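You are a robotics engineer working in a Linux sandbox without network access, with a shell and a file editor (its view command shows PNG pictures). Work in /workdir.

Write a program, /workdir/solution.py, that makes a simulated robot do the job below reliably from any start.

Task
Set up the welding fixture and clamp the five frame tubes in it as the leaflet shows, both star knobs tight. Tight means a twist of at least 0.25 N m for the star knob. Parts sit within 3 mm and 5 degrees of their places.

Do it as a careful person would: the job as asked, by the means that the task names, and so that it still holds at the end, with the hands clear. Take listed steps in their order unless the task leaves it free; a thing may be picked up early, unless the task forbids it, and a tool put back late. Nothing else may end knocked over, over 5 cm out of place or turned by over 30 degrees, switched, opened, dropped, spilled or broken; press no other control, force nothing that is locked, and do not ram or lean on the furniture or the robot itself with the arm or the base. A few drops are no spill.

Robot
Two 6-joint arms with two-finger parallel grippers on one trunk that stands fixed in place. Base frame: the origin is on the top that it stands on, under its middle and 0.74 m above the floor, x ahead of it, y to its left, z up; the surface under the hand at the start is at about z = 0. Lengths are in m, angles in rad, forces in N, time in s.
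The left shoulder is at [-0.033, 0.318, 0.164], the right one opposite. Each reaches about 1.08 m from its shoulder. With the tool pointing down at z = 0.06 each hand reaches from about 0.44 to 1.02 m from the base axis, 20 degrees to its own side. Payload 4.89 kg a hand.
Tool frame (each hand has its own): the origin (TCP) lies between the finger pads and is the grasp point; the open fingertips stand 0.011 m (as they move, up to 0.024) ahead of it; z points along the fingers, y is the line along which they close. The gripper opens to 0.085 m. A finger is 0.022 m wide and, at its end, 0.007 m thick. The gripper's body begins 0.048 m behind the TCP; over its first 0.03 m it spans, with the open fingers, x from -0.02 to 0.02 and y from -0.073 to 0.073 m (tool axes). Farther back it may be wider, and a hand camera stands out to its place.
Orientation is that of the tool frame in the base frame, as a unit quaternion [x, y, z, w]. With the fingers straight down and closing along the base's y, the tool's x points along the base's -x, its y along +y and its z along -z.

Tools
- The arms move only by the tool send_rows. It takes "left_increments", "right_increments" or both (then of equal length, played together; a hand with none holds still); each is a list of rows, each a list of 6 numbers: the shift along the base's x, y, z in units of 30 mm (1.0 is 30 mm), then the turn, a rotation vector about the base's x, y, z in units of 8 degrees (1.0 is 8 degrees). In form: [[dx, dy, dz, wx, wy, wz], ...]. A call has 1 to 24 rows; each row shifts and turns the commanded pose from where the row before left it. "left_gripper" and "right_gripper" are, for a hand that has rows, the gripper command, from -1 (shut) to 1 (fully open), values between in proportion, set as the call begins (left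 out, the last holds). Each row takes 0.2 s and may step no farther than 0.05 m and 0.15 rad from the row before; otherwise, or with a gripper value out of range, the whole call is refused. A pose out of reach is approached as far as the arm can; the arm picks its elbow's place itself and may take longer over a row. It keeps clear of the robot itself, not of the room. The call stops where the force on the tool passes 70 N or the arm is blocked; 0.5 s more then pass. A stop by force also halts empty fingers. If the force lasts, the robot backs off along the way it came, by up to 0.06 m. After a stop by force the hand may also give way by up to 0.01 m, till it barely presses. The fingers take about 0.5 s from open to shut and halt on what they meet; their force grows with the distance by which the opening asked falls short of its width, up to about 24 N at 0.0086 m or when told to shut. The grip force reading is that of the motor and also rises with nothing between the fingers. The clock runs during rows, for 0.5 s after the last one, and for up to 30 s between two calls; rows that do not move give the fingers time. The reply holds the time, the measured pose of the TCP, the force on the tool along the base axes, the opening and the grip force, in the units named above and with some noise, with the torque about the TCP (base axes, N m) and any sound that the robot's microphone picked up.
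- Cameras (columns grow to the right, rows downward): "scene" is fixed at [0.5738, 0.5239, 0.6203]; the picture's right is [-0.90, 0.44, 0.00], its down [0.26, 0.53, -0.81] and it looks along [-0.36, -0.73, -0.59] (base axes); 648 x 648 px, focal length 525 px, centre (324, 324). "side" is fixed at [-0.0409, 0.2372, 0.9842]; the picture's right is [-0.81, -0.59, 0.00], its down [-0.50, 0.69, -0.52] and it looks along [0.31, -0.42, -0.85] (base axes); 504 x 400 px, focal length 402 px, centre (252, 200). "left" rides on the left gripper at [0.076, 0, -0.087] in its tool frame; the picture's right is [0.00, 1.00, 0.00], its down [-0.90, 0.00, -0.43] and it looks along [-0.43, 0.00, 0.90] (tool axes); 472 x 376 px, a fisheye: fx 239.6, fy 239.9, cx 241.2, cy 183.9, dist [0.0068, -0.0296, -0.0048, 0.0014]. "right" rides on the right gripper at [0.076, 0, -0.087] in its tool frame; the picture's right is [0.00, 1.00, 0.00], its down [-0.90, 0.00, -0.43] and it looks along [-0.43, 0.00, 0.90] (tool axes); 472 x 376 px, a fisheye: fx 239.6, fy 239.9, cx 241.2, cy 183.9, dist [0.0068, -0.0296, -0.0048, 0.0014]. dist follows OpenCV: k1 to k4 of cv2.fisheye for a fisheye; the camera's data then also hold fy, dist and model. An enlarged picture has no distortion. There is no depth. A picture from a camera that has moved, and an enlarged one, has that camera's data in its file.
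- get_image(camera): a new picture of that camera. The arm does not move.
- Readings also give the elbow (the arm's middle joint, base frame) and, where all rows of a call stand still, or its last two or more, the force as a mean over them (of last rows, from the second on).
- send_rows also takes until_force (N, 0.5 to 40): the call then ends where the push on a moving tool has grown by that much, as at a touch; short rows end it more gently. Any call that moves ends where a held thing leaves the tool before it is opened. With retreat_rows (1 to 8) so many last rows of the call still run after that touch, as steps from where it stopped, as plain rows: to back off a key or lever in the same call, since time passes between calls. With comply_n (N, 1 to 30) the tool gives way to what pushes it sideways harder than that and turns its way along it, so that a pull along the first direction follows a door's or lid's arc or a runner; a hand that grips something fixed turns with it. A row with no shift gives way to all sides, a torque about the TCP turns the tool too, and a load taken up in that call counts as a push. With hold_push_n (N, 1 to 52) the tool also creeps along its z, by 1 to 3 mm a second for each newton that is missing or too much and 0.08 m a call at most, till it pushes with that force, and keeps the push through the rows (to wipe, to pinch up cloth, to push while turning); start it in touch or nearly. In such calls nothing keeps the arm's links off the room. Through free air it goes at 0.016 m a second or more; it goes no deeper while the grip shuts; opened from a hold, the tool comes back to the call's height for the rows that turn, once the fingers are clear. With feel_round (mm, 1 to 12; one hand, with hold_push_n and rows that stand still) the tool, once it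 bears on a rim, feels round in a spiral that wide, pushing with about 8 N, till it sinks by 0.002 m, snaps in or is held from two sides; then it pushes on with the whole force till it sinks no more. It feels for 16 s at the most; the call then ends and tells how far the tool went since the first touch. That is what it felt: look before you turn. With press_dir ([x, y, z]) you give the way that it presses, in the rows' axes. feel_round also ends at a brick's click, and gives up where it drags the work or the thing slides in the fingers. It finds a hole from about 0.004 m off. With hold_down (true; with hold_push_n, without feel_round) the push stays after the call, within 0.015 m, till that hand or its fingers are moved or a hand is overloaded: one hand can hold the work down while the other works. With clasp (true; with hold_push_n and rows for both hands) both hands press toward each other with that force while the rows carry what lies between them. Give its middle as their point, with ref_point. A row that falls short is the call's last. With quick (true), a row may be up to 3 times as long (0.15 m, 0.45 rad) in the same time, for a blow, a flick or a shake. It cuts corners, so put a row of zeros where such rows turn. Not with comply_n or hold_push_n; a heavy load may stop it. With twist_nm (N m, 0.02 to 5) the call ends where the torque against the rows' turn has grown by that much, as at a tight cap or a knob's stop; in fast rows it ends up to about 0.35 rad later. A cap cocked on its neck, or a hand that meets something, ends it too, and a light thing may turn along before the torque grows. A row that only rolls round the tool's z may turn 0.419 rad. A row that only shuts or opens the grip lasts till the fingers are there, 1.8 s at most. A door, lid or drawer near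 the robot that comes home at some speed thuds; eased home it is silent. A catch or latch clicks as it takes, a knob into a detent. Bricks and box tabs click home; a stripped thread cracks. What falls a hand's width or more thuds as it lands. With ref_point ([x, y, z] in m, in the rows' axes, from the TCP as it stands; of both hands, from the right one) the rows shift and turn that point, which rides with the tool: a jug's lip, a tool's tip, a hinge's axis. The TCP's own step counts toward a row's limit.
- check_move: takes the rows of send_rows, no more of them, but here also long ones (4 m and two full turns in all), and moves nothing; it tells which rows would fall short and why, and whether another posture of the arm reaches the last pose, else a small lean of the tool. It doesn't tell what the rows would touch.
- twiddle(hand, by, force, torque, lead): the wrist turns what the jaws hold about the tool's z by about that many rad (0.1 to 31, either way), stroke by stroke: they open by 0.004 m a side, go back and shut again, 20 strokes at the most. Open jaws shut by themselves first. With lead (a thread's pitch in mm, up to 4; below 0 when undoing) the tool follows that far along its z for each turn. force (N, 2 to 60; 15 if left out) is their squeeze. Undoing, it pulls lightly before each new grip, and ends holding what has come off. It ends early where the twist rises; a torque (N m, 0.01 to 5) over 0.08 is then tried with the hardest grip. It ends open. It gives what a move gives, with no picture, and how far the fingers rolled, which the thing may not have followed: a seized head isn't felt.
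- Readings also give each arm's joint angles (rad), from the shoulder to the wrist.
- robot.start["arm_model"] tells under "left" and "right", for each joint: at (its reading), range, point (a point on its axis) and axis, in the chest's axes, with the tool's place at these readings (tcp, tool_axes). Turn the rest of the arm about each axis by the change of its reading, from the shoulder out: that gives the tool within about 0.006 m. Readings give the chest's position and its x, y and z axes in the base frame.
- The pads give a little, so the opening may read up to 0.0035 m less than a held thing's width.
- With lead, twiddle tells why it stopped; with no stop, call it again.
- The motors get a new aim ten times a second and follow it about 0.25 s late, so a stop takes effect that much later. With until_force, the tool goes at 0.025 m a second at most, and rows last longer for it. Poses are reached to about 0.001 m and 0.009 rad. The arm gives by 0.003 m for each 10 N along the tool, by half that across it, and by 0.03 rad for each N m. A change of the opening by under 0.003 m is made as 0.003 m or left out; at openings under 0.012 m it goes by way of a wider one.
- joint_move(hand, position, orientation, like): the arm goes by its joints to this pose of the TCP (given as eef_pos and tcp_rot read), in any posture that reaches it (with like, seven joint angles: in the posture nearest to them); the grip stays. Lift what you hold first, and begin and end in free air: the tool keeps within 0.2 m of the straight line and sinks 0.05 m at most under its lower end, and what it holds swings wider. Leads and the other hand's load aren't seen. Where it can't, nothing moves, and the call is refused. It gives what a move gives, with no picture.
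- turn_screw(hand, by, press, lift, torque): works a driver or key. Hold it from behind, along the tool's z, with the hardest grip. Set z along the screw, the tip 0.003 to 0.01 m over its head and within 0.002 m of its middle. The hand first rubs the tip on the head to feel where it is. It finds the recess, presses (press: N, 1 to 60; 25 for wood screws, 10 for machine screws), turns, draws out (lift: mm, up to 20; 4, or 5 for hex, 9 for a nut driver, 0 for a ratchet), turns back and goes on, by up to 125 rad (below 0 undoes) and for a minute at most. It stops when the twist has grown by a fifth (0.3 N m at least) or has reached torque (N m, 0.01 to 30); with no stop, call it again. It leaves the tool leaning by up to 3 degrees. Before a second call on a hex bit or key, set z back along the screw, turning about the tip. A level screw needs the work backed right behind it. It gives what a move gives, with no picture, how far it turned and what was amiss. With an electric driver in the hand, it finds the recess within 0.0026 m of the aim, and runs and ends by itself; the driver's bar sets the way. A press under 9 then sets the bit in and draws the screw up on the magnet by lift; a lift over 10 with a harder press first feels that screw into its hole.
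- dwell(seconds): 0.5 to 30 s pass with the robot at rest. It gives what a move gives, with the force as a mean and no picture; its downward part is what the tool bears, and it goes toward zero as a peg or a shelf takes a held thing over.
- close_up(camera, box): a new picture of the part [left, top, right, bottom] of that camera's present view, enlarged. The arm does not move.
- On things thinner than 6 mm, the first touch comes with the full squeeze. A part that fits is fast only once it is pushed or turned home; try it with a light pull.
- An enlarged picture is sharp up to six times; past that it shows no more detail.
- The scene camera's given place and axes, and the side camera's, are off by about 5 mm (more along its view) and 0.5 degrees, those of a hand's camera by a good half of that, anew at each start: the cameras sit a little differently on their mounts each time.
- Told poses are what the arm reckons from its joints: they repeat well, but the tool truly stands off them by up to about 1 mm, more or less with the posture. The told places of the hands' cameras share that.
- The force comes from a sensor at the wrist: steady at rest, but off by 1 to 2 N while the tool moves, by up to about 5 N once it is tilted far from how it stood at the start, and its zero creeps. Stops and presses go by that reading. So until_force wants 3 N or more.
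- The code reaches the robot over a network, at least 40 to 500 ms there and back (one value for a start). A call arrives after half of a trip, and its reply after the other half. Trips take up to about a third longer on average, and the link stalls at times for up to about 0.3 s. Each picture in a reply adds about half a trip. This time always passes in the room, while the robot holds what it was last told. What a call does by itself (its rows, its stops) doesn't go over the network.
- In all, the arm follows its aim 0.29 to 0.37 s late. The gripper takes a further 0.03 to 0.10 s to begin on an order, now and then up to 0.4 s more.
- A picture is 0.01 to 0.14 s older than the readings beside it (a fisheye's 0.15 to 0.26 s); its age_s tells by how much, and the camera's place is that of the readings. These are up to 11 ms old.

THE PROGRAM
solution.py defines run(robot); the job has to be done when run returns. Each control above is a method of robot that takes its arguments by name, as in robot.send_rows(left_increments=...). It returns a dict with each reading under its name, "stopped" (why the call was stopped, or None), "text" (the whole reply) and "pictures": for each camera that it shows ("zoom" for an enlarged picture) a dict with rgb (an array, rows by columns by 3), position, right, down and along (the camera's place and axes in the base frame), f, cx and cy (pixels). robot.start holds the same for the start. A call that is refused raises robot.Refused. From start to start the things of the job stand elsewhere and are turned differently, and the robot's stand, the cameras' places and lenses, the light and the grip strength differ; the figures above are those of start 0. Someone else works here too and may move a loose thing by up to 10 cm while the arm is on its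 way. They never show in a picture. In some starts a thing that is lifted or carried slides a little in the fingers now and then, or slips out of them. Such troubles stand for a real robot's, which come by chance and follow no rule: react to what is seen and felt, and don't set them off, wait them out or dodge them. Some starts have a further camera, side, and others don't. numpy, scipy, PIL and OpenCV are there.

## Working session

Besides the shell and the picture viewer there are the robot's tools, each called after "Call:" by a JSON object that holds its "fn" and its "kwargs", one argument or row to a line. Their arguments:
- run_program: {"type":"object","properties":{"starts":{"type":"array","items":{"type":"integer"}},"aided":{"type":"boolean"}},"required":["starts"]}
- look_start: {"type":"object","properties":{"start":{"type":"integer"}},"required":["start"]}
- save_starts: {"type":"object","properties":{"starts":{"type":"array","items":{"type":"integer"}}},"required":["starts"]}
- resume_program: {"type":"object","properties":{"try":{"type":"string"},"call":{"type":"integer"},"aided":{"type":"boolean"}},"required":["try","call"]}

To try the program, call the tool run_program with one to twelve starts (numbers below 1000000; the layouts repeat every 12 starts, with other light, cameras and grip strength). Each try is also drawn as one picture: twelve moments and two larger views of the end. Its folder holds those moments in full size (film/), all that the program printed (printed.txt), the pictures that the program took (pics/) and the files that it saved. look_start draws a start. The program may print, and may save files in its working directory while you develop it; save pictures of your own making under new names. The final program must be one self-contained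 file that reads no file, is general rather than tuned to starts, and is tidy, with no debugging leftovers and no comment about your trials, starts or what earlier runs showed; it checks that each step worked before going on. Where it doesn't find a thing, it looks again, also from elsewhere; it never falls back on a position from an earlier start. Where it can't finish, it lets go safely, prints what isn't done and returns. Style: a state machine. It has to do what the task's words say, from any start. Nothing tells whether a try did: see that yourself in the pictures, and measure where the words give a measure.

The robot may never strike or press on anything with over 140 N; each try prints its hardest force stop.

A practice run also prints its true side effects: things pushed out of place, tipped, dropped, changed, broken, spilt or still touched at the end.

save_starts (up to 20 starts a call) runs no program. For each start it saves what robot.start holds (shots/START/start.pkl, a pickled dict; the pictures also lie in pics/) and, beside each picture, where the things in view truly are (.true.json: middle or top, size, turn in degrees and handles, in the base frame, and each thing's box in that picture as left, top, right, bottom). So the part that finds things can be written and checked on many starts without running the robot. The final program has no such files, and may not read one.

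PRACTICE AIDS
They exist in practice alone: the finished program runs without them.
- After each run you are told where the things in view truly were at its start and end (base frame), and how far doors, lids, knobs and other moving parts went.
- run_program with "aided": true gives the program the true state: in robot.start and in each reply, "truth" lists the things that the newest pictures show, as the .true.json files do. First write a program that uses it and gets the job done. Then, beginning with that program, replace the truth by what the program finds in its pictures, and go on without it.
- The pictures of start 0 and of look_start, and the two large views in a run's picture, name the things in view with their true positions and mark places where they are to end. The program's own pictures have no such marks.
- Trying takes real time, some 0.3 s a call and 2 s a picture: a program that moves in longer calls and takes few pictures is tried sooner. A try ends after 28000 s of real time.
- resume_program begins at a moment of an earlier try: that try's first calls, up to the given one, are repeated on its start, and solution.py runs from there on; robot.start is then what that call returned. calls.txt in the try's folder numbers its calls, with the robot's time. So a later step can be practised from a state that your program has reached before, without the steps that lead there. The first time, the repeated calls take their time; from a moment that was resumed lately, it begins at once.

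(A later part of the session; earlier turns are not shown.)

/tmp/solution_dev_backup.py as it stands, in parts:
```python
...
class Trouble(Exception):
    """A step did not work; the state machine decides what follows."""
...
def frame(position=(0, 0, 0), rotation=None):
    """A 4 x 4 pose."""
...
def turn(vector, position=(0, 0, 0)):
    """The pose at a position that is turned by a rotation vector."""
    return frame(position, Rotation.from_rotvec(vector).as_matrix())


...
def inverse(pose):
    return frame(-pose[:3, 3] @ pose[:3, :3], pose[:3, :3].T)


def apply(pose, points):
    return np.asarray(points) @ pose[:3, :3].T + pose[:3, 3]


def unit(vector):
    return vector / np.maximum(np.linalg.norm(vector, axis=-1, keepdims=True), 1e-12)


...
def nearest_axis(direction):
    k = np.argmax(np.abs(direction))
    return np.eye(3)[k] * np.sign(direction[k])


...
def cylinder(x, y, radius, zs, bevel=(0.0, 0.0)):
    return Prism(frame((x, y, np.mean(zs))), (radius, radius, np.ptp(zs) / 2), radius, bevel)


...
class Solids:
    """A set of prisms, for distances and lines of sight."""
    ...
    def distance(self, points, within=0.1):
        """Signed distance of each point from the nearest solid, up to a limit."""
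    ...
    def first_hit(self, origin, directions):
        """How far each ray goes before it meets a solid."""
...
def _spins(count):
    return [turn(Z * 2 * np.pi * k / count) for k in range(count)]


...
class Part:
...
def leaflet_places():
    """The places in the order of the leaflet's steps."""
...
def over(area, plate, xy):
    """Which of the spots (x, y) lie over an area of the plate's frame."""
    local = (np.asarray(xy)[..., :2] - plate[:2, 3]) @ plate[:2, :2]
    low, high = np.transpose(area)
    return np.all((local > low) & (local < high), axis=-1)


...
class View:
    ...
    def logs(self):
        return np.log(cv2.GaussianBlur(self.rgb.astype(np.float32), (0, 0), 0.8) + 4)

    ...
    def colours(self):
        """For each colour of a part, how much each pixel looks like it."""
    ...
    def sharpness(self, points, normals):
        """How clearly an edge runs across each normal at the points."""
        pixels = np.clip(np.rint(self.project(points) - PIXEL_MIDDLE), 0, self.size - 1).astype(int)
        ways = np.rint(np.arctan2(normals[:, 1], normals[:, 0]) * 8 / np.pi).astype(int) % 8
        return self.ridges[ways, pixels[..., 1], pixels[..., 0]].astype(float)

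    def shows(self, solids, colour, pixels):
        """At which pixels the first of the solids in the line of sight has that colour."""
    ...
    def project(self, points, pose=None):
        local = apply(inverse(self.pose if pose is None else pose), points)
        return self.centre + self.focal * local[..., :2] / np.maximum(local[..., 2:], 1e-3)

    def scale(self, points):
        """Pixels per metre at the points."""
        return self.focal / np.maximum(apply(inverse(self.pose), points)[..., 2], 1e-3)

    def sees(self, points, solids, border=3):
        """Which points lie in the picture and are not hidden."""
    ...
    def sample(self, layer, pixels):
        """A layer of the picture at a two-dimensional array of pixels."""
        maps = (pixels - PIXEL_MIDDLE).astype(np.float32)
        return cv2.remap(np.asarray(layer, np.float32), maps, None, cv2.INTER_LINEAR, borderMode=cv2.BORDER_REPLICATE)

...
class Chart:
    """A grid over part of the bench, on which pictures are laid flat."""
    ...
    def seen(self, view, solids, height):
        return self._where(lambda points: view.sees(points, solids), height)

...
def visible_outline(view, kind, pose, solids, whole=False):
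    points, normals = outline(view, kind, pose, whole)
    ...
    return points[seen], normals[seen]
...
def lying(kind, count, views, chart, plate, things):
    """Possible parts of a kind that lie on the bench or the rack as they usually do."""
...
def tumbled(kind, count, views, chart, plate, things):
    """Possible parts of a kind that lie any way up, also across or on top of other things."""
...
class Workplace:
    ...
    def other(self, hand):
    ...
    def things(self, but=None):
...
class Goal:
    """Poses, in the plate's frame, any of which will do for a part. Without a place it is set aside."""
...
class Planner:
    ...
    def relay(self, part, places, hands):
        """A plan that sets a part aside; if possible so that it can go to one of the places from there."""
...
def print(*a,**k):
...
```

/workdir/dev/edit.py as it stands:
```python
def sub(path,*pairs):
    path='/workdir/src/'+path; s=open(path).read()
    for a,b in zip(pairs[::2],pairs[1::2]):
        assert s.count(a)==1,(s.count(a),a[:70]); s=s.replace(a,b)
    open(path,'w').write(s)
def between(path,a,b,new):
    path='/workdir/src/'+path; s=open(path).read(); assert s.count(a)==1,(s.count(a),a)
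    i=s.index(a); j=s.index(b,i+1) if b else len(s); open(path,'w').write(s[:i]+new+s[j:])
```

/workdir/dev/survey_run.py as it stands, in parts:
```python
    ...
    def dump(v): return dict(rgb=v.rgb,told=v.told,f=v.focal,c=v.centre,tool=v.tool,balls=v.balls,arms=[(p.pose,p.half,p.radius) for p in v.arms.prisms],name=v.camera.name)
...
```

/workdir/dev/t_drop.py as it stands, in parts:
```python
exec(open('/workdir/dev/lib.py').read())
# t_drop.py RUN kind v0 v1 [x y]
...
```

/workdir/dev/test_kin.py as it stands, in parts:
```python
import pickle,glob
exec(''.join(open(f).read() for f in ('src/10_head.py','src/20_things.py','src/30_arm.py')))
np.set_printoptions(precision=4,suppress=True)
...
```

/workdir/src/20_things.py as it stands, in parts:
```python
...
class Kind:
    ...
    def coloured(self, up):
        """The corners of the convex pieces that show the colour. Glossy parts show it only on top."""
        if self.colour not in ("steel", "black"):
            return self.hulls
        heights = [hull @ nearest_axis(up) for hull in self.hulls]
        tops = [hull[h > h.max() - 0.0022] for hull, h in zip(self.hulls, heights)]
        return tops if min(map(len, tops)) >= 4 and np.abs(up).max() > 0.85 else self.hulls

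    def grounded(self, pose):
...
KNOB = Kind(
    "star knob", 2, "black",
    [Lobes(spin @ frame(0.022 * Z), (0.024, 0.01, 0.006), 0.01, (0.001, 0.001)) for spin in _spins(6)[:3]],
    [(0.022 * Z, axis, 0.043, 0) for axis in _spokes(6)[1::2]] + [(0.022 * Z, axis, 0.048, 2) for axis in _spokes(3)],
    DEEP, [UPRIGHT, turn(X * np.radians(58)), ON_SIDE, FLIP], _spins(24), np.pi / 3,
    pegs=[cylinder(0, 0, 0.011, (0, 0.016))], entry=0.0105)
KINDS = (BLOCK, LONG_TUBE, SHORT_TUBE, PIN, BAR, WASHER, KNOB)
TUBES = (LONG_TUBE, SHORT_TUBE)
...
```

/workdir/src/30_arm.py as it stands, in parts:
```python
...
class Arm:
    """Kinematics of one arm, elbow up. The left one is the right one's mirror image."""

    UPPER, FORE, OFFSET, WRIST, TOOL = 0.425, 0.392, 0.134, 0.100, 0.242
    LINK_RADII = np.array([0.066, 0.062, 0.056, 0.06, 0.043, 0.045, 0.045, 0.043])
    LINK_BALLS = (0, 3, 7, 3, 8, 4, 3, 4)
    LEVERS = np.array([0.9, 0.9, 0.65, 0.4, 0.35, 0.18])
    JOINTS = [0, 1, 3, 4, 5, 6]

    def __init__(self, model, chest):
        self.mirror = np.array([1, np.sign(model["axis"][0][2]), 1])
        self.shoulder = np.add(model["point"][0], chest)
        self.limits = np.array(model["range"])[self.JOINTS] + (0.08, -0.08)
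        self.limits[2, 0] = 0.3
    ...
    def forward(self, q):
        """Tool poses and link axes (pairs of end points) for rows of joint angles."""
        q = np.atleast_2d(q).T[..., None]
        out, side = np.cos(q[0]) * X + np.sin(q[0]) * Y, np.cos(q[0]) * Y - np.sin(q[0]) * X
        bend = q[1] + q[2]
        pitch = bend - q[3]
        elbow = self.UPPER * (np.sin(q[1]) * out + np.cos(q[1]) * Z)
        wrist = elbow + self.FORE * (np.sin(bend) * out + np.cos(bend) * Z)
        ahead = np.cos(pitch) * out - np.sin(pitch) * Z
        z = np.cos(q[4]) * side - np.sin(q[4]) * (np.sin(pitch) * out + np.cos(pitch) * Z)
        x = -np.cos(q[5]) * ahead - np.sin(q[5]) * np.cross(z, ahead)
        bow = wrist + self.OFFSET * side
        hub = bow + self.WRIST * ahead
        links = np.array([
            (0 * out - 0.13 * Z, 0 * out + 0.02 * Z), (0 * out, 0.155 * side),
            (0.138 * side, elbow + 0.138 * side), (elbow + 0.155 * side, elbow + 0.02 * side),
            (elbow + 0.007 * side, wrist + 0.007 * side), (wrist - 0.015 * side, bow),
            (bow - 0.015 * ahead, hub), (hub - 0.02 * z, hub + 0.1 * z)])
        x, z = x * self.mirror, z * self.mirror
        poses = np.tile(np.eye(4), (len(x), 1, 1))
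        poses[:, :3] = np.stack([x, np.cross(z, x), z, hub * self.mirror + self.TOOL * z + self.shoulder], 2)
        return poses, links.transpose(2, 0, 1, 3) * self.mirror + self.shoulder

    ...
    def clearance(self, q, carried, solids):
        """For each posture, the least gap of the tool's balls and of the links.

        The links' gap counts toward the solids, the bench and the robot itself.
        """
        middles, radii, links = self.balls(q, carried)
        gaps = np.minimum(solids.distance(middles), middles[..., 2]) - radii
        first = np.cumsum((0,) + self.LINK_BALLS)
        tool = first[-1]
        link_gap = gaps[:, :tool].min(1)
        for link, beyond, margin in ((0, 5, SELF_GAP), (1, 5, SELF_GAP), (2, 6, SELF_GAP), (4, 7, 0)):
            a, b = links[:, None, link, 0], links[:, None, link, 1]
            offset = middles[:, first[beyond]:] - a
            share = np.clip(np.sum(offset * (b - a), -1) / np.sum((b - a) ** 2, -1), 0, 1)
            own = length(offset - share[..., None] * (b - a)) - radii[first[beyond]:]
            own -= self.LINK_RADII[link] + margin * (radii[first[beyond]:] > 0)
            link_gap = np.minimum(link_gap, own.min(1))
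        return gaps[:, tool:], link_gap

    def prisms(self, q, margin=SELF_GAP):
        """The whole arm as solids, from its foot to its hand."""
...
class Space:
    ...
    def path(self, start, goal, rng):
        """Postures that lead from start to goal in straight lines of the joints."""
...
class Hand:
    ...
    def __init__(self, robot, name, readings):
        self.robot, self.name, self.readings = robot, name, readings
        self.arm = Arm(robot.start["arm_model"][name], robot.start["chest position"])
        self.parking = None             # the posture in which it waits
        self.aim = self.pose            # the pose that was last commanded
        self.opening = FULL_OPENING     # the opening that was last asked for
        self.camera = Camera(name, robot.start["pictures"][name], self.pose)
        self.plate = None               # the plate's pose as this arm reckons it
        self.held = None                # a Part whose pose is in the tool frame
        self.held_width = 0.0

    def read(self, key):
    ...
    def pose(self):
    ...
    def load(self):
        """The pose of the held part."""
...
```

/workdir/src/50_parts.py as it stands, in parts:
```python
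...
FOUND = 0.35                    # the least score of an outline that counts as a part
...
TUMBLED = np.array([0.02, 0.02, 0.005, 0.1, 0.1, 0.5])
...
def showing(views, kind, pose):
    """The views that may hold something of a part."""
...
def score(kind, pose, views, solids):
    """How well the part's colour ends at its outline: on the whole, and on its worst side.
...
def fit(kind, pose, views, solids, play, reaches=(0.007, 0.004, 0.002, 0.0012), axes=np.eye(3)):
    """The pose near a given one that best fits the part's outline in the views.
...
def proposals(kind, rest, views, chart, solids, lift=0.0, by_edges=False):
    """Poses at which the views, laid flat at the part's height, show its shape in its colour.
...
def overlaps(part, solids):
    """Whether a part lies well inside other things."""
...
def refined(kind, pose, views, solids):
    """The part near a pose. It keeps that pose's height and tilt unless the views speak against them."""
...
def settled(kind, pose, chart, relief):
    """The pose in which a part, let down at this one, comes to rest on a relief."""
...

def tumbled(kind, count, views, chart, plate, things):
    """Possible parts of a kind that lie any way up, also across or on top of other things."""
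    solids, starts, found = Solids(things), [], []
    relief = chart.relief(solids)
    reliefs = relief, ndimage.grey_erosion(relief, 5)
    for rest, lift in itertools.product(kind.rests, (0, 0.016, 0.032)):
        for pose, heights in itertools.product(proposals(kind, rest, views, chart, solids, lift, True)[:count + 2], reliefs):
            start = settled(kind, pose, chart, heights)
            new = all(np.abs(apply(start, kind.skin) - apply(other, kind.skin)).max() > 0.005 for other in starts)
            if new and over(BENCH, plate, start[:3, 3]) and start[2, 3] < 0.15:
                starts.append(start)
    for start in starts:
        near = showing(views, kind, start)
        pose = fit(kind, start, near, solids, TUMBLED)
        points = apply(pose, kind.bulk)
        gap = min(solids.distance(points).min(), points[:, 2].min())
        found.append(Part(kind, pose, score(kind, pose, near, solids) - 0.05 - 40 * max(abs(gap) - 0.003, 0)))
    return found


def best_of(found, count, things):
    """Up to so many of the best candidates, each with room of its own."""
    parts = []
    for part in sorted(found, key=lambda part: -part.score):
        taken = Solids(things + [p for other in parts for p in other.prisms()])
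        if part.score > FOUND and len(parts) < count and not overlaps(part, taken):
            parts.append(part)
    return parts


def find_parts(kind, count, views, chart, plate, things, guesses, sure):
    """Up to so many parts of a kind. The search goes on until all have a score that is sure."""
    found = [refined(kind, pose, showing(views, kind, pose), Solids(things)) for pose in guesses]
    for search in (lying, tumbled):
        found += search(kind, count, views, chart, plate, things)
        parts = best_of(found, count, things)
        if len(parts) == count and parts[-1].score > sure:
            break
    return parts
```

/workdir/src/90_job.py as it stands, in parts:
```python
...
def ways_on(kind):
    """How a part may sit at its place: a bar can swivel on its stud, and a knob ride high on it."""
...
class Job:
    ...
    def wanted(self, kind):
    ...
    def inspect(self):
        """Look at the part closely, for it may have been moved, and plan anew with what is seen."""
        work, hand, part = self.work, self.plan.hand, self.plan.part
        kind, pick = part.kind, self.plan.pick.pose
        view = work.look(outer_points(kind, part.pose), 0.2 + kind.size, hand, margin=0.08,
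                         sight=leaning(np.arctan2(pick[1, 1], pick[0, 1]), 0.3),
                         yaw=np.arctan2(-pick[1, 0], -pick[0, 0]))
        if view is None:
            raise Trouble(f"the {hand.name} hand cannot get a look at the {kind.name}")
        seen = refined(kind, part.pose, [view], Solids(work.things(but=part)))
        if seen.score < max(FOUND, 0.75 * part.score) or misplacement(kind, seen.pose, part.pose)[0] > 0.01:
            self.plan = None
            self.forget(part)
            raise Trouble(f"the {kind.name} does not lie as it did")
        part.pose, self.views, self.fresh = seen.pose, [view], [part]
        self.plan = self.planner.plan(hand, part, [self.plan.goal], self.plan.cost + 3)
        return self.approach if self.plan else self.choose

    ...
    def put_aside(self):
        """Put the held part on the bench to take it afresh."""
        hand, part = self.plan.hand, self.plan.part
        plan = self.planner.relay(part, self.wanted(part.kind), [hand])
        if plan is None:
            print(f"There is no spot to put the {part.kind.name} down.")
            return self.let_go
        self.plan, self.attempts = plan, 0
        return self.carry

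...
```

```bash
cd /workdir; grep -l "blocked" runs/*/trace.txt; grep -h "blocked" runs/*/trace.txt | cut -c1-60
python - <<'E'
import sys; sys.path.insert(0,'/workdir/dev')
from edit import *
sub('src/20_things.py',
'''        if self.colour not in ("steel", "black"):
            return self.hulls
        heights = [hull @ nearest_axis(up) for hull in self.hulls]
        tops = [hull[h > h.max() - 0.0022] for hull, h in zip(self.hulls, heights)]
        return tops if min(map(len, tops)) >= 4 and np.abs(up).max() > 0.85 else self.hulls
''','''        flat_on_top = np.abs(up[:2] if self in TUBES else up[2]).max() > 0.85
        if self.colour not in ("steel", "black") or not flat_on_top:
            return self.hulls
        heights = [hull @ nearest_axis(up) for hull in self.hulls]
        return [hull[h > h.max() - 0.0022] for hull, h in zip(self.hulls, heights)]
''',
'(0.024, 0.01, 0.006), 0.01','(0.024, 0.01, 0.008), 0.01',
'turn(X * np.radians(58))','turn(X * np.radians(55))',
'cylinder(0, 0, 0.011, (0, 0.016))','cylinder(0, 0, 0.011, (0, 0.014))')
sub('src/30_arm.py',
'''            (elbow + 0.007 * side, wrist + 0.007 * side), (wrist - 0.015 * side, bow),
            (bow - 0.015 * ahead, hub), (hub - 0.02 * z, hub + 0.1 * z)])''',
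'''            (elbow + 0.007 * side, wrist + 0.007 * side), (wrist - self.CAP * side, bow),
            (bow - self.CAP * ahead, hub), (hub - self.CAP * z, hub + 0.1 * z)])''',
'''    LINK_RADII =''','''    CAP = 0.05                  # a wrist's housing goes on so far behind its joint
    LINK_RADII =''',
'LINK_BALLS = (0, 3, 7, 3, 8, 4, 3, 4)','LINK_BALLS = (0, 3, 7, 3, 8, 5, 4, 4)',
'''                self.aim = self.pose
            if reply["stopped"]:
''','''                self.aim = self.pose
            if "blocked" in str(reply["stopped"]):
                raise Trouble(f"the {self.name} arm was blocked")
            if reply["stopped"]:
''')
E
(time python dev/t_plan.py 0 1 2 3 4 5 6 7 8 9 10 11) > /tmp/plan_after.txt 2>&1 &
python - <<'E'
exec(open('/workdir/dev/t_drop.py').read().split("if __name__")[0])
def level(p,V,S):
    out=[]
    for v in V:
        pts=apply(p,np.array([(r*np.cos(t),r*np.sin(t),0.022) for r in (0.006,0.014) for t in np.arange(8)*np.pi/4]))
        ok=v.sees(pts,S)
        if ok.any(): out.append(np.median((v.sample(v.logs,v.project(pts[ok])[None])[0]-v.camera.grey)[:,1]))
    return np.round(out,1)
for run,a in (('017_start32',140),('017_start32',144),('017_start32',148),('017_start24',108),('017_start24',115),('017_start27',127)):
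    w,V,d=load(run,range(a,a+4)); spot=d['lost'][1][:2]; chart=Chart(spot-.224,spot+.224,w.plate); S=Solids(w.things())
    F=sorted(lying(KNOB,1,V,chart,w.plate,w.things())+tumbled(KNOB,1,V,chart,w.plate,w.things()),key=lambda p:-p.score)
    print(run,a)
    for p in F[:4]: print(f'   {p.score:.2f}',np.round(p.middle,3),np.round(p.pose[2,:3],1),level(p.pose,V,S))
E
wait; cat /tmp/plan_after.txt
```

```text
runs/017_start25/trace.txt
      479 send_rows {'until_force': 3.5} [0.6059 0.0311 0.05
017_start32 140
   0.57 [ 0.37  -0.401  0.068] [-0.2 -0.1  1. ] [-0.7 -0.9 -0.9]
   0.57 [ 0.373 -0.402  0.07 ] [-0.4  0.   0.9] [-0.7 -0.9 -0.9]
   0.53 [ 0.362 -0.408  0.062] [0. 0. 1.] [-0.5 -0.6 -0.8]
   0.47 [ 0.368 -0.414  0.061] [-0.6  0.4 -0.7] [-0.2 -0.4 -0.4]
017_start32 144
   0.38 [ 0.447 -0.322  0.062] [0. 0. 1.] [-0.4 -0.7 -0.4 -0.6]
   0.34 [ 0.44  -0.545  0.063] [0.  0.7 0.7] [-0.2 -0.3 -0.4 -0.7]
   0.32 [ 0.355 -0.322  0.062] [0. 0. 1.] [-0.6 -0.7 -0.7 -0.3]
   0.32 [ 0.36  -0.556  0.062] [0. 0. 1.] [-0.8 -0.2 -0.9 -0.6]
017_start32 148
   0.43 [ 0.442 -0.394  0.064] [0.3 0.7 0.6] [-0.1 -0.4 -0.3 -0.6]
   0.36 [ 0.36  -0.406  0.062] [0. 0. 1.] [-0.9 -1.2 -0.8 -0.4]
   0.35 [ 0.373 -0.394  0.068] [0.3 0.6 0.7] [-0.1 -0.7 -0.4 -0.4]
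   0.34 [ 0.439 -0.397  0.075] [0.2 0.4 0.9] [-0.2 -0.6 -0.8 -0.6]
017_start24 108
   0.59 [ 0.405 -0.265  0.105] [ 0. -0.  1.] [-1.  -0.9 -0.4 -1.2]
   0.58 [ 0.405 -0.265  0.106] [ 0. -0.  1.] [-1.  -0.9 -0.4 -1.2]
   0.38 [ 0.365 -0.305  0.064] [-0.  0.  1.] [-0.2 -0.8 -1.  -0.3]
   0.37 [ 0.447 -0.46   0.062] [0. 0. 1.] [-1.1 -0.9 -0.9 -0.8]
017_start24 115
   0.58 [ 0.405 -0.415  0.106] [ 0. -0.  1.] [-0.7 -0.4 -1.2 -0.6]
   0.58 [ 0.405 -0.415  0.106] [-0.  0.  1.] [-0.7 -0.4 -1.2 -0.6]
   0.42 [ 0.406 -0.415  0.102] [-0.2  0.6  0.7] [-0.7 -0.4 -1.2 -0.6]
   0.41 [ 0.365 -0.234  0.062] [-0.7  0.4 -0.6] [-0.5 -0.9 -0.4 -0.7]
017_start27 127
   0.49 [ 0.405 -0.116  0.105] [-0.  0.  1.] [-0.4 -1.1 -1.1 -0.2]
   0.46 [ 0.405 -0.116  0.106] [0. 0. 1.] [-0.4 -1.1 -1.1 -0.2]
   0.39 [ 0.366 -0.081  0.064] [ 0.1 -0.6  0.8] [-0.3 -0.7 -0.6 -0.6]
   0.37 [ 0.368 -0.077  0.074] [ 0.1 -0.2  1. ] [-0.4 -0.7 -0.7 -0.8]
0 13s tubeR c6.0 t15/15 o22/22 nNOPATH
1 24s blocR c6.3 t21/30 o22/22 n2 | blocR*ASIDE c13.2 t4/4 o22/22 | blocR c3.7 t12/15 o14/22 n3 | tubeR c5.1 t15/15 o22/22 n3 | pinR*ASIDE c11.0 t0/0 o22/22 | pinL c7.7 t45/45 o22/22 n2 | pinR*ASIDE c9.2 t0/0 o22/22 | pinR c7.2 t45/45 o22/22 n3 | tubeR c7.3 t15/15 o22/22 n2
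2 10s pinR*ASIDE c10.7 t15/15 o22/22 | pinL c8.7 t60/30 o22/22 n3 | washR c4.1 t15/15 o22/22
3 12s tubeR*ASIDE c11.4 t45/45 o22/22
4 6s tubeR*ASIDE c10.5 t30/30 o22/22 n2 | pinR c3.4 t15/15 o22/22 n2 | tubeR*ASIDE c10.1 t45/45 o22/22
5 21s tubeL c3.2 t0/0 o22/22 n2 | pinL c3.1 t15/15 o22/22 n3 | tubeR c8.2 t30/30 o22/22 n2 | washR c7.7 t30/30 o22/22 n2
6 9s tubeR c4.0 t15/15 o22/22 n2 | tubeR c5.1 t15/15 o22/22 n3 | pinR c5.5 t30/30 o22/22 n2 | tubeR*ASIDE c10.8 t45/45 o22/22 n2
7 6s tubeR c6.8 t30/30 o22/22 n2 | pinR c3.5 t15/15 o22/22 | pinR c6.7 t45/45 o22/22 n2
8 11s tubeR c4.1 t0/0 o14/22 n2 | pinR c3.1 t15/15 o22/22 n2 | pinR c7.8 t45/45 o22/22 n3 | tubeR*ASIDE c10.9 t45/45 o22/22 | washR c3.5 t15/15 o22/22
9 10s blocR c3.1 t17/0 o22/22 n2 | tubeR c8.8 t30/30 o22/22 n2 | pinR c6.2 t30/30 o22/22 n2
10 11s blocL*ASIDE c8.5 t35/35 o8/22 | tubeR c5.1 t15/15 o22/22 n3 | pinR c3.8 t15/15 o22/22 | pinR c5.4 t30/30 o22/22 | tubeR c4.6 t0/0 o22/22 n2
11 11s knobR c3.4 t0/0 o22/22

real	2m24.477s
user	2m15.449s
sys	0m0.184sTraceback (most recent call last):
  File "<stdin>", line 3, in <module>
  File "/workdir/dev/edit.py", line 2, in sub
    path='/workdir/src/'+path; s=open(path).read()
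                                 ~~~~^^^^^^
FileNotFoundError: [Errno 2] No such file or directory: '/workdir/src/src/20_things.py'
```

```bash
cd /workdir; python - <<'E'
import sys; sys.path.insert(0,'/workdir/dev')
from edit import *
sub('20_things.py',
'''        if self.colour not in ("steel", "black"):
            return self.hulls
        heights = [hull @ nearest_axis(up) for hull in self.hulls]
        tops = [hull[h > h.max() - 0.0022] for hull, h in zip(self.hulls, heights)]
        return tops if min(map(len, tops)) >= 4 and np.abs(up).max() > 0.85 else self.hulls
''','''        flat_on_top = np.abs(up[:2] if self in TUBES else up[2]).max() > 0.85
        if self.colour not in ("steel", "black") or not flat_on_top:
            return self.hulls
        heights = [hull @ nearest_axis(up) for hull in self.hulls]
        return [hull[h > h.max() - 0.0022] for hull, h in zip(self.hulls, heights)]
''',
'(0.024, 0.01, 0.006), 0.01','(0.024, 0.01, 0.008), 0.01',
'turn(X * np.radians(58))','turn(X * np.radians(55))',
'cylinder(0, 0, 0.011, (0, 0.016))','cylinder(0, 0, 0.011, (0, 0.014))')
sub('30_arm.py',
'''            (elbow + 0.007 * side, wrist + 0.007 * side), (wrist - 0.015 * side, bow),
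            (bow - 0.015 * ahead, hub), (hub - 0.02 * z, hub + 0.1 * z)])''',
'''            (elbow + 0.007 * side, wrist + 0.007 * side), (wrist - self.CAP * side, bow),
            (bow - self.CAP * ahead, hub), (hub - self.CAP * z, hub + 0.1 * z)])''',
'''    LINK_RADII =''','''    CAP = 0.05                  # room for a wrist's housing behind its joint
    LINK_RADII =''',
'LINK_BALLS = (0, 3, 7, 3, 8, 4, 3, 4)','LINK_BALLS = (0, 3, 7, 3, 8, 5, 4, 4)',
'''                self.aim = self.pose
            if reply["stopped"]:
''','''                self.aim = self.pose
            if "blocked" in str(reply["stopped"]):
                raise Trouble(f"the {self.name} arm was blocked")
            if reply["stopped"]:
''')
E
(python dev/t_plan.py 0 1 2 3 4 5 6 7 8 9 10 11) > /tmp/plan_after.txt 2>&1 &
python - <<'E'
exec(open('/workdir/dev/t_drop.py').read().split("if __name__")[0])
def dark(view,S,pixels):
    rays = unit(np.c_[(pixels - view.centre) / view.focal, np.ones(len(pixels))]) @ view.pose[:3, :3].T
    r=np.minimum(S.first_hit(view.pose[:3,3],rays),2); hit=view.pose[:3,3]+rays*(r[:,None]+0.0005)
    return view.shows(S,'black',pixels), S.distance(hit+0.002*Z)<0
def brk(p,V,S):
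    R={}
    for view in V:
        points, normals = visible_outline(view, KNOB, p, S)
        if not len(points): continue
        points = apply(p, points); across = normals * np.maximum(0.0025 * view.scale(points), 2)[:, None]; px = view.project(points)
        inner, outer = view.sample(view.colours['black'], np.array([px - across, px + across]))
        li,lo=view.sample(view.logs[...,1], np.array([px - across, px + across]))
        (a,sa),(b,sb)=dark(view,S,px-across),dark(view,S,px+across); sh=np.clip(2 * view.sharpness(points, normals) - 0.7, 0, 1)
        for i in range(len(px)):
            key=('P' if a[i] else 's' if sa[i] else 'T')+('P' if b[i] else 's' if sb[i] else 'T')
            R.setdefault(key,[]).append((inner[i]*sh[i] if a[i] or b[i] else inner[i]-outer[i],lo[i]-li[i]))
    return ' '.join(f'{k}:{len(v)}/{np.mean(v,0)[0]:.1f}/{np.mean(v,0)[1]:.1f}' for k,v in sorted(R.items()))
out=[]
for run,a in (('017_start32',140),('017_start32',148),('017_start24',108),('017_start27',127)):
    w,V,d=load(run,range(a,a+4)); spot=d['lost'][1][:2]; chart=Chart(spot-.224,spot+.224,w.plate); S=Solids(w.things())
    F=sorted(lying(KNOB,1,V,chart,w.plate,w.things())+tumbled(KNOB,1,V,chart,w.plate,w.things()),key=lambda p:-p.score)
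    print(run,a); out.append((run,a,[p.pose for p in F[:10]]))
    for p in F[:3]: print(f'   {p.score:.2f}',np.round(p.middle,3),np.round(p.pose[2,:3],1),brk(p.pose,V,S))
pickle.dump(out,open('/tmp/phantoms.pkl','wb'))
E
wait; diff <(cut -d' ' -f1,3- /tmp/plan_before.txt) <(cut -d' ' -f1,3- /tmp/plan_after.txt) | grep '^>'
```

```text
017_start32 140
   0.60 [ 0.37  -0.402  0.067] [-0.3 -0.   0.9] PP:42/0.7/0.2 PT:3/1.0/0.8 Ps:25/0.9/0.2 TT:5/0.4/0.5 sT:3/0.1/0.2 ss:10/0.4/0.3
   0.59 [ 0.369 -0.4    0.066] [-0.3 -0.2  0.9] PP:45/0.7/0.2 PT:3/1.0/0.9 Ps:25/0.9/0.2 TT:6/0.6/0.8 sP:1/0.9/0.4 sT:4/0.1/0.2 ss:10/0.4/0.2
   0.55 [ 0.364 -0.41   0.062] [0. 0. 1.] PP:46/0.6/0.0 PT:20/0.8/1.0 Ps:2/0.7/0.2 TT:8/0.5/0.6 Ts:1/-0.0/0.8 sT:14/0.7/1.1 ss:6/0.0/0.2
017_start32 148
   0.47 [ 0.441 -0.397  0.065] [ 0.6 -0.4 -0.7] PP:52/0.4/-0.2 PT:48/0.7/0.6 Ps:18/0.9/0.3 sT:7/0.8/0.8 ss:5/0.2/0.1
   0.40 [ 0.368 -0.397  0.064] [ 0.7 -0.4 -0.6] PP:49/0.3/-0.1 PT:37/0.7/0.7 Ps:32/0.8/0.2 TT:7/0.8/1.2 sT:15/0.4/0.7 ss:5/-0.0/-0.0
   0.39 [ 0.363 -0.401  0.062] [0. 0. 1.] PP:58/0.4/0.1 PT:11/0.8/0.7 Ps:7/0.8/0.2 TT:23/0.5/0.9 sP:1/1.0/0.7 sT:20/0.7/1.0 ss:16/0.0/0.1
017_start24 108
   0.60 [ 0.405 -0.265  0.103] [ 0. -0.  1.] PP:53/0.9/0.2 Ps:10/0.9/-0.0 TP:8/1.0/0.4 TT:58/0.6/0.2 Ts:4/0.4/-0.1 sT:4/0.6/-0.5 ss:5/-0.1/-0.3
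   0.54 [ 0.405 -0.264  0.103] [-0.1  0.7  0.7] PP:63/0.7/0.2 Ps:4/0.6/-0.1 TP:11/0.8/0.4 TT:57/0.7/0.6 Ts:6/0.6/0.5 sP:3/1.0/0.7 sT:6/0.1/0.4 ss:7/-0.1/-0.2
   0.48 [ 0.405 -0.264  0.105] [0.  0.7 0.7] PP:63/0.7/0.2 Ps:4/0.7/0.1 TP:9/1.0/0.5 TT:54/0.6/0.5 Ts:10/0.5/0.8 sP:2/1.0/0.6 sT:5/0.4/0.3 ss:10/-0.1/-0.2
017_start27 127
   0.53 [ 0.406 -0.116  0.105] [-0.1  0.7  0.8] PP:60/0.7/0.3 PT:1/1.0/-0.9 Ps:6/0.6/-0.2 TP:1/0.9/0.5 TT:59/0.6/0.5 Ts:12/0.6/0.8 sP:3/0.9/0.1 sT:5/0.9/0.6 ss:10/0.4/0.2
   0.49 [ 0.405 -0.116  0.104] [-0.  0.  1.] PP:51/0.8/0.1 PT:4/1.0/-0.4 Ps:11/0.7/-0.1 TT:58/0.6/0.2 Ts:1/-0.5/-0.6 sP:2/0.8/-0.5 sT:6/0.6/0.1 ss:9/0.6/0.5
   0.48 [ 0.406 -0.117  0.105] [-0.   0.7  0.7] PP:59/0.7/0.3 PT:1/1.0/-0.5 Ps:4/0.6/-0.0 TP:2/0.9/0.6 TT:55/0.6/0.5 Ts:13/0.5/0.7 sP:3/0.9/0.2 sT:5/0.7/0.5 ss:14/0.4/0.3
> 0 tubeR c6.1 t30/30 o22/22 n3
> 1 blocR c7.4 t21/30 o22/22 n2 | blocR*ASIDE c13.7 t18/18 o22/22 | tubeR c3.0 t15/15 o22/22 n2 | tubeL c7.1 t15/15 o22/22 | pinR*ASIDE c11.0 t0/0 o22/22 | pinL c7.2 t45/45 o22/22 n3 | pinR*ASIDE c9.2 t0/0 o22/22 | pinR c7.2 t45/45 o22/22 n3 | tubeR c8.2 t30/30 o22/22 n2
> 2 pinR*ASIDE c10.7 t15/15 o22/22 n2 | pinR c7.2 t45/45 o22/22 n3 | washR c6.2 t30/30 o22/22 n2 | knobR c3.4 t0/0 o22/22
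> 3 tubeR*ASIDE c12.6 t45/45 o22/22 | knobR c3.6 t0/0 o22/22
> 4 tubeR*ASIDE c12.0 t45/45 o22/22 n2 | pinR c3.4 t15/15 o22/22 n2 | tubeR*ASIDE c10.1 t45/45 o22/22
> 5 tubeL c3.2 t0/0 o22/22 n2 | tubeR c3.1 t0/0 o22/22 n2 | pinL c3.1 t15/15 o22/22 n3 | tubeR c8.7 t30/30 o22/22 n2 | washR c8.0 t45/45 o22/22 n2
> 6 tubeR c4.4 t15/15 o22/22 n2 | tubeL c5.8 t15/15 o22/22 | pinR c5.5 t30/30 o22/22 n2 | tubeR*ASIDE c10.8 t45/45 o22/22 n2
> 7 tubeR c8.3 t30/30 o22/22 n2 | pinR c3.9 t15/15 o22/22 n2 | pinR c7.2 t45/45 o22/22 n2
> 8 tubeR c4.2 t15/15 o22/22 n2 | tubeR c5.2 t15/15 o14/22 n2 | pinR c3.1 t15/15 o22/22 n2 | pinR c7.8 t45/45 o22/22 n3 | tubeR*ASIDE c10.9 t45/45 o22/22 | washR c3.5 t15/15 o22/22
> 9 blocR c7.5 t43/30 o22/22 n2 | tubeR*ASIDE c12.0 t45/45 o14/22 n2 | pinR c3.0 t15/15 o22/22 n2 | pinR c6.3 t30/30 o22/22 n2
> 10 blocL*ASIDE c8.5 t35/35 o8/22 | tubeR c3.9 t15/15 o22/22 n2 | tubeL c5.8 t15/15 o22/22 | pinR c4.7 t15/15 o22/22 | pinR c5.4 t30/30 o22/22 | tubeR c5.0 t15/15 o22/22 n2
> 11 knobR*ASIDE c3.0 t15/15 o22/22
```

```bash
cd /workdir; python - <<'E'
import sys; sys.path.insert(0,'/workdir/dev')
from edit import *
sub('30_arm.py',
'''            (elbow + 0.007 * side, wrist + 0.007 * side), (wrist - self.CAP * side, bow),
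            (bow - self.CAP * ahead, hub), (hub - self.CAP * z, hub + 0.1 * z)])''',
'''            (elbow + 0.007 * side, wrist + 0.007 * side), (wrist - 0.015 * side, bow),
            (bow - 0.015 * ahead, hub), (hub - 0.02 * z, hub + 0.1 * z)])''',
'''    CAP = 0.05                  # room for a wrist's housing behind its joint
''','''    CAP = 0.038                 # more room behind the wrist's links, for their housings
''',
'LINK_BALLS = (0, 3, 7, 3, 8, 5, 4, 4)','LINK_BALLS = (0, 3, 7, 3, 8, 4, 3, 4)',
'''        link_gap = gaps[:, :tool].min(1)
''','''        caps = links[:, 5:, 0] + self.CAP * unit(links[:, 5:, 0] - links[:, 5:, 1])
        cap_gaps = np.minimum(solids.distance(caps), caps[..., 2]) - self.LINK_RADII[5:]
        link_gap = np.minimum(gaps[:, :tool].min(1), cap_gaps.min(1))
''')
between('50_parts.py','def tumbled(','def best_of','''def tumbled(kind, count, views, chart, plate, things):
    """Possible parts of a kind that lie any way up, also across or on top of other things."""
    solids, starts = Solids(things), []
    relief = chart.relief(solids)
    reliefs = relief, ndimage.grey_erosion(relief, 5)
    for rest, lift in itertools.product(kind.rests, (0, 0.016, 0.032)):
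        poses = proposals(kind, rest, views, chart, solids, lift, by_edges=True)[:count + 2]
        spins = _spins(6 if kind is KNOB and abs(rest[2, 2]) < 0.9 else 1)      # it looks round from above
        for pose, spin, heights in itertools.product(poses, spins, reliefs):
            middle = frame(apply(pose, kind.middle))
            start = settled(kind, middle @ spin @ inverse(middle) @ pose, chart, heights)
            new = all(np.abs(apply(start, kind.skin) - apply(other, kind.skin)).max() > 0.005 for other in starts)
            if new and over(BENCH, plate, start[:3, 3]) and start[2, 3] < 0.15:
                starts.append(start)

    def fitted(pose, reaches):
        near = showing(views, kind, pose)
        pose = fit(kind, pose, near, solids, TUMBLED, reaches)
        points = apply(pose, kind.bulk)
        gap = min(solids.distance(points).min(), points[:, 2].min())
        return Part(kind, pose, score(kind, pose, near, solids) - 0.05 - 40 * max(abs(gap) - 0.003, 0))

    rough = sorted((fitted(start, (0.007, 0.004)) for start in starts), key=lambda part: -credit(part, plate))
    return [fitted(part.pose, (0.004, 0.002, 0.0012)) for part in rough[:8 + 4 * count]]


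def credit(part, plate):
    """A candidate's score, less where a shadow between the parts on the plate could pass for it."""
    shady = part.kind is KNOB and over(PLATE, plate, part.middle) and part.middle[2] < plate[2, 3] + STUD_TOP
    return part.score - 0.25 * shady


''')
s=open('/workdir/src/50_parts.py').read()
s=s[:s.index('def best_of')]+'''def find_parts(kind, count, views, chart, plate, things, guesses, sure):
    """Up to so many parts of a kind, each with room of its own. The search goes on until all are sure."""
    expected = [refined(kind, pose, showing(views, kind, pose), Solids(things)) for pose in guesses]
    found = list(expected)
    for search in (lying, tumbled):
        found += search(kind, count, views, chart, plate, things)
        parts = []
        for part in sorted(found, key=lambda part: -credit(part, plate) - 0.12 * (part in expected)):
            taken = Solids(things + [p for other in parts for p in other.prisms()])
            if credit(part, plate) > FOUND and len(parts) < count and not overlaps(part, taken):
                parts.append(part)
        if len(parts) == count and min(credit(part, plate) for part in parts) > sure:
            break
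    return parts


'''
open('/workdir/src/50_parts.py','w').write(s)
sub('90_job.py',
'''        """Put the held part on the bench to take it afresh."""
        hand, part = self.plan.hand, self.plan.part
        plan = self.planner.relay(part, self.wanted(part.kind), [hand])
''','''        """Put the held part on the bench to take it afresh: back where it lay, if that was on the bench."""
        hand, part, plate = self.plan.hand, self.plan.part, self.work.plate
        plan = None
        if self.plan.place and apply(self.seen, part.kind.corners)[:, 2].min() < 0.002:
            plan = self.planner.plan(hand, part, [Goal(inverse(plate) @ self.seen[None])], 2 * DEAREST)
        plan = plan or self.planner.relay(part, self.wanted(part.kind), [hand])
''','does not lie as it did','does not show as it did')
E
sed -n 1,12p dev/edit.py; python - <<'E'
exec(open('/workdir/dev/t_drop.py').read().split("if __name__")[0])
for run,a in (('017_start32',140),('017_start32',148),('017_start27',127),('017_start25',60)):
    w,V,d=load(run,range(a,a+4)); spot=d['lost'][1][:2]; r=.224 if a!=60 else .36; chart=Chart(spot-r,spot+r,w.plate); t=time.time()
    if a==60: w.parts=[p for p in w.parts if not(p.kind is KNOB and p.middle[1]<-.85 and p.middle[0]<.4)]
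    G=[w.plate@pl.pose@way for pl in leaflet_places()[-2:] for way in ways_on(KNOB)]
    for p in find_parts(KNOB,1,V,chart,w.plate,w.things(),G,0.7): print(f'   {p.score:.2f}',np.round(p.middle,3),np.round(p.pose[2,:3],2))
    print(run,a,f'{time.time()-t:.0f}s')
E
```

```text
def sub(path,*pairs):
    path='/workdir/src/'+path; s=open(path).read()
    for a,b in zip(pairs[::2],pairs[1::2]):
        assert s.count(a)==1,(s.count(a),a[:70]); s=s.replace(a,b)
    open(path,'w').write(s)
def between(path,a,b,new):
    path='/workdir/src/'+path; s=open(path).read(); assert s.count(a)==1,(s.count(a),a)
    i=s.index(a); j=s.index(b,i+1) if b else len(s); open(path,'w').write(s[:i]+new+s[j:])
   0.46 [ 0.415 -0.733  0.021] [-0.01  0.83  0.56]
017_start32 140 31s
017_start32 148 36s
   0.58 [ 0.406 -0.116  0.105] [0. 0. 1.]
017_start27 127 35s
   0.62 [ 0.311 -0.971  0.022] [-0.    0.83  0.56]
017_start25 60 24s
```

```bash
cd /workdir && ls && ls src dev && wc -l src/* && cat build.sh && cat dev/opt.py
```

```text
build.sh
dev
pics
runs
shots
solution.py
src
start0
v
dev:
base0.py
base1.py
brief.py
cal1.py
cal3r.npy
cam.py
edit.py
exp1.py
knobshape.py
lib.py
lint.py
meas.py
mont.py
opt.py
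parts0.pkl
parts11.pkl
parts2.pkl
parts3.pkl
parts5.pkl
probe_run.py
showfits.py
showlog.py
survey_run.py
sv.py
t_drop.py
t_find.py
t_held.py
t_plan.py
t_why.py
test_kin.py
trace.py

src:
10_head.py
20_things.py
30_arm.py
40_sight.py
50_parts.py
60_workplace.py
70_plans.py
80_seating.py
90_job.py
   204 src/10_head.py
   258 src/20_things.py
   338 src/30_arm.py
   277 src/40_sight.py
   281 src/50_parts.py
   155 src/60_workplace.py
   207 src/70_plans.py
   121 src/80_seating.py
   439 src/90_job.py
  2280 total
#!/bin/sh
# usage: build.sh [dev add-ons...]
cd /workdir
cat src/*.py "$@" > solution.py
python -c "import ast;ast.parse(open('solution.py').read())" && wc -l solution.py
MOST_TROUBLES=10
MOST_SURVEYS=3
cv2.setNumThreads(1)
```

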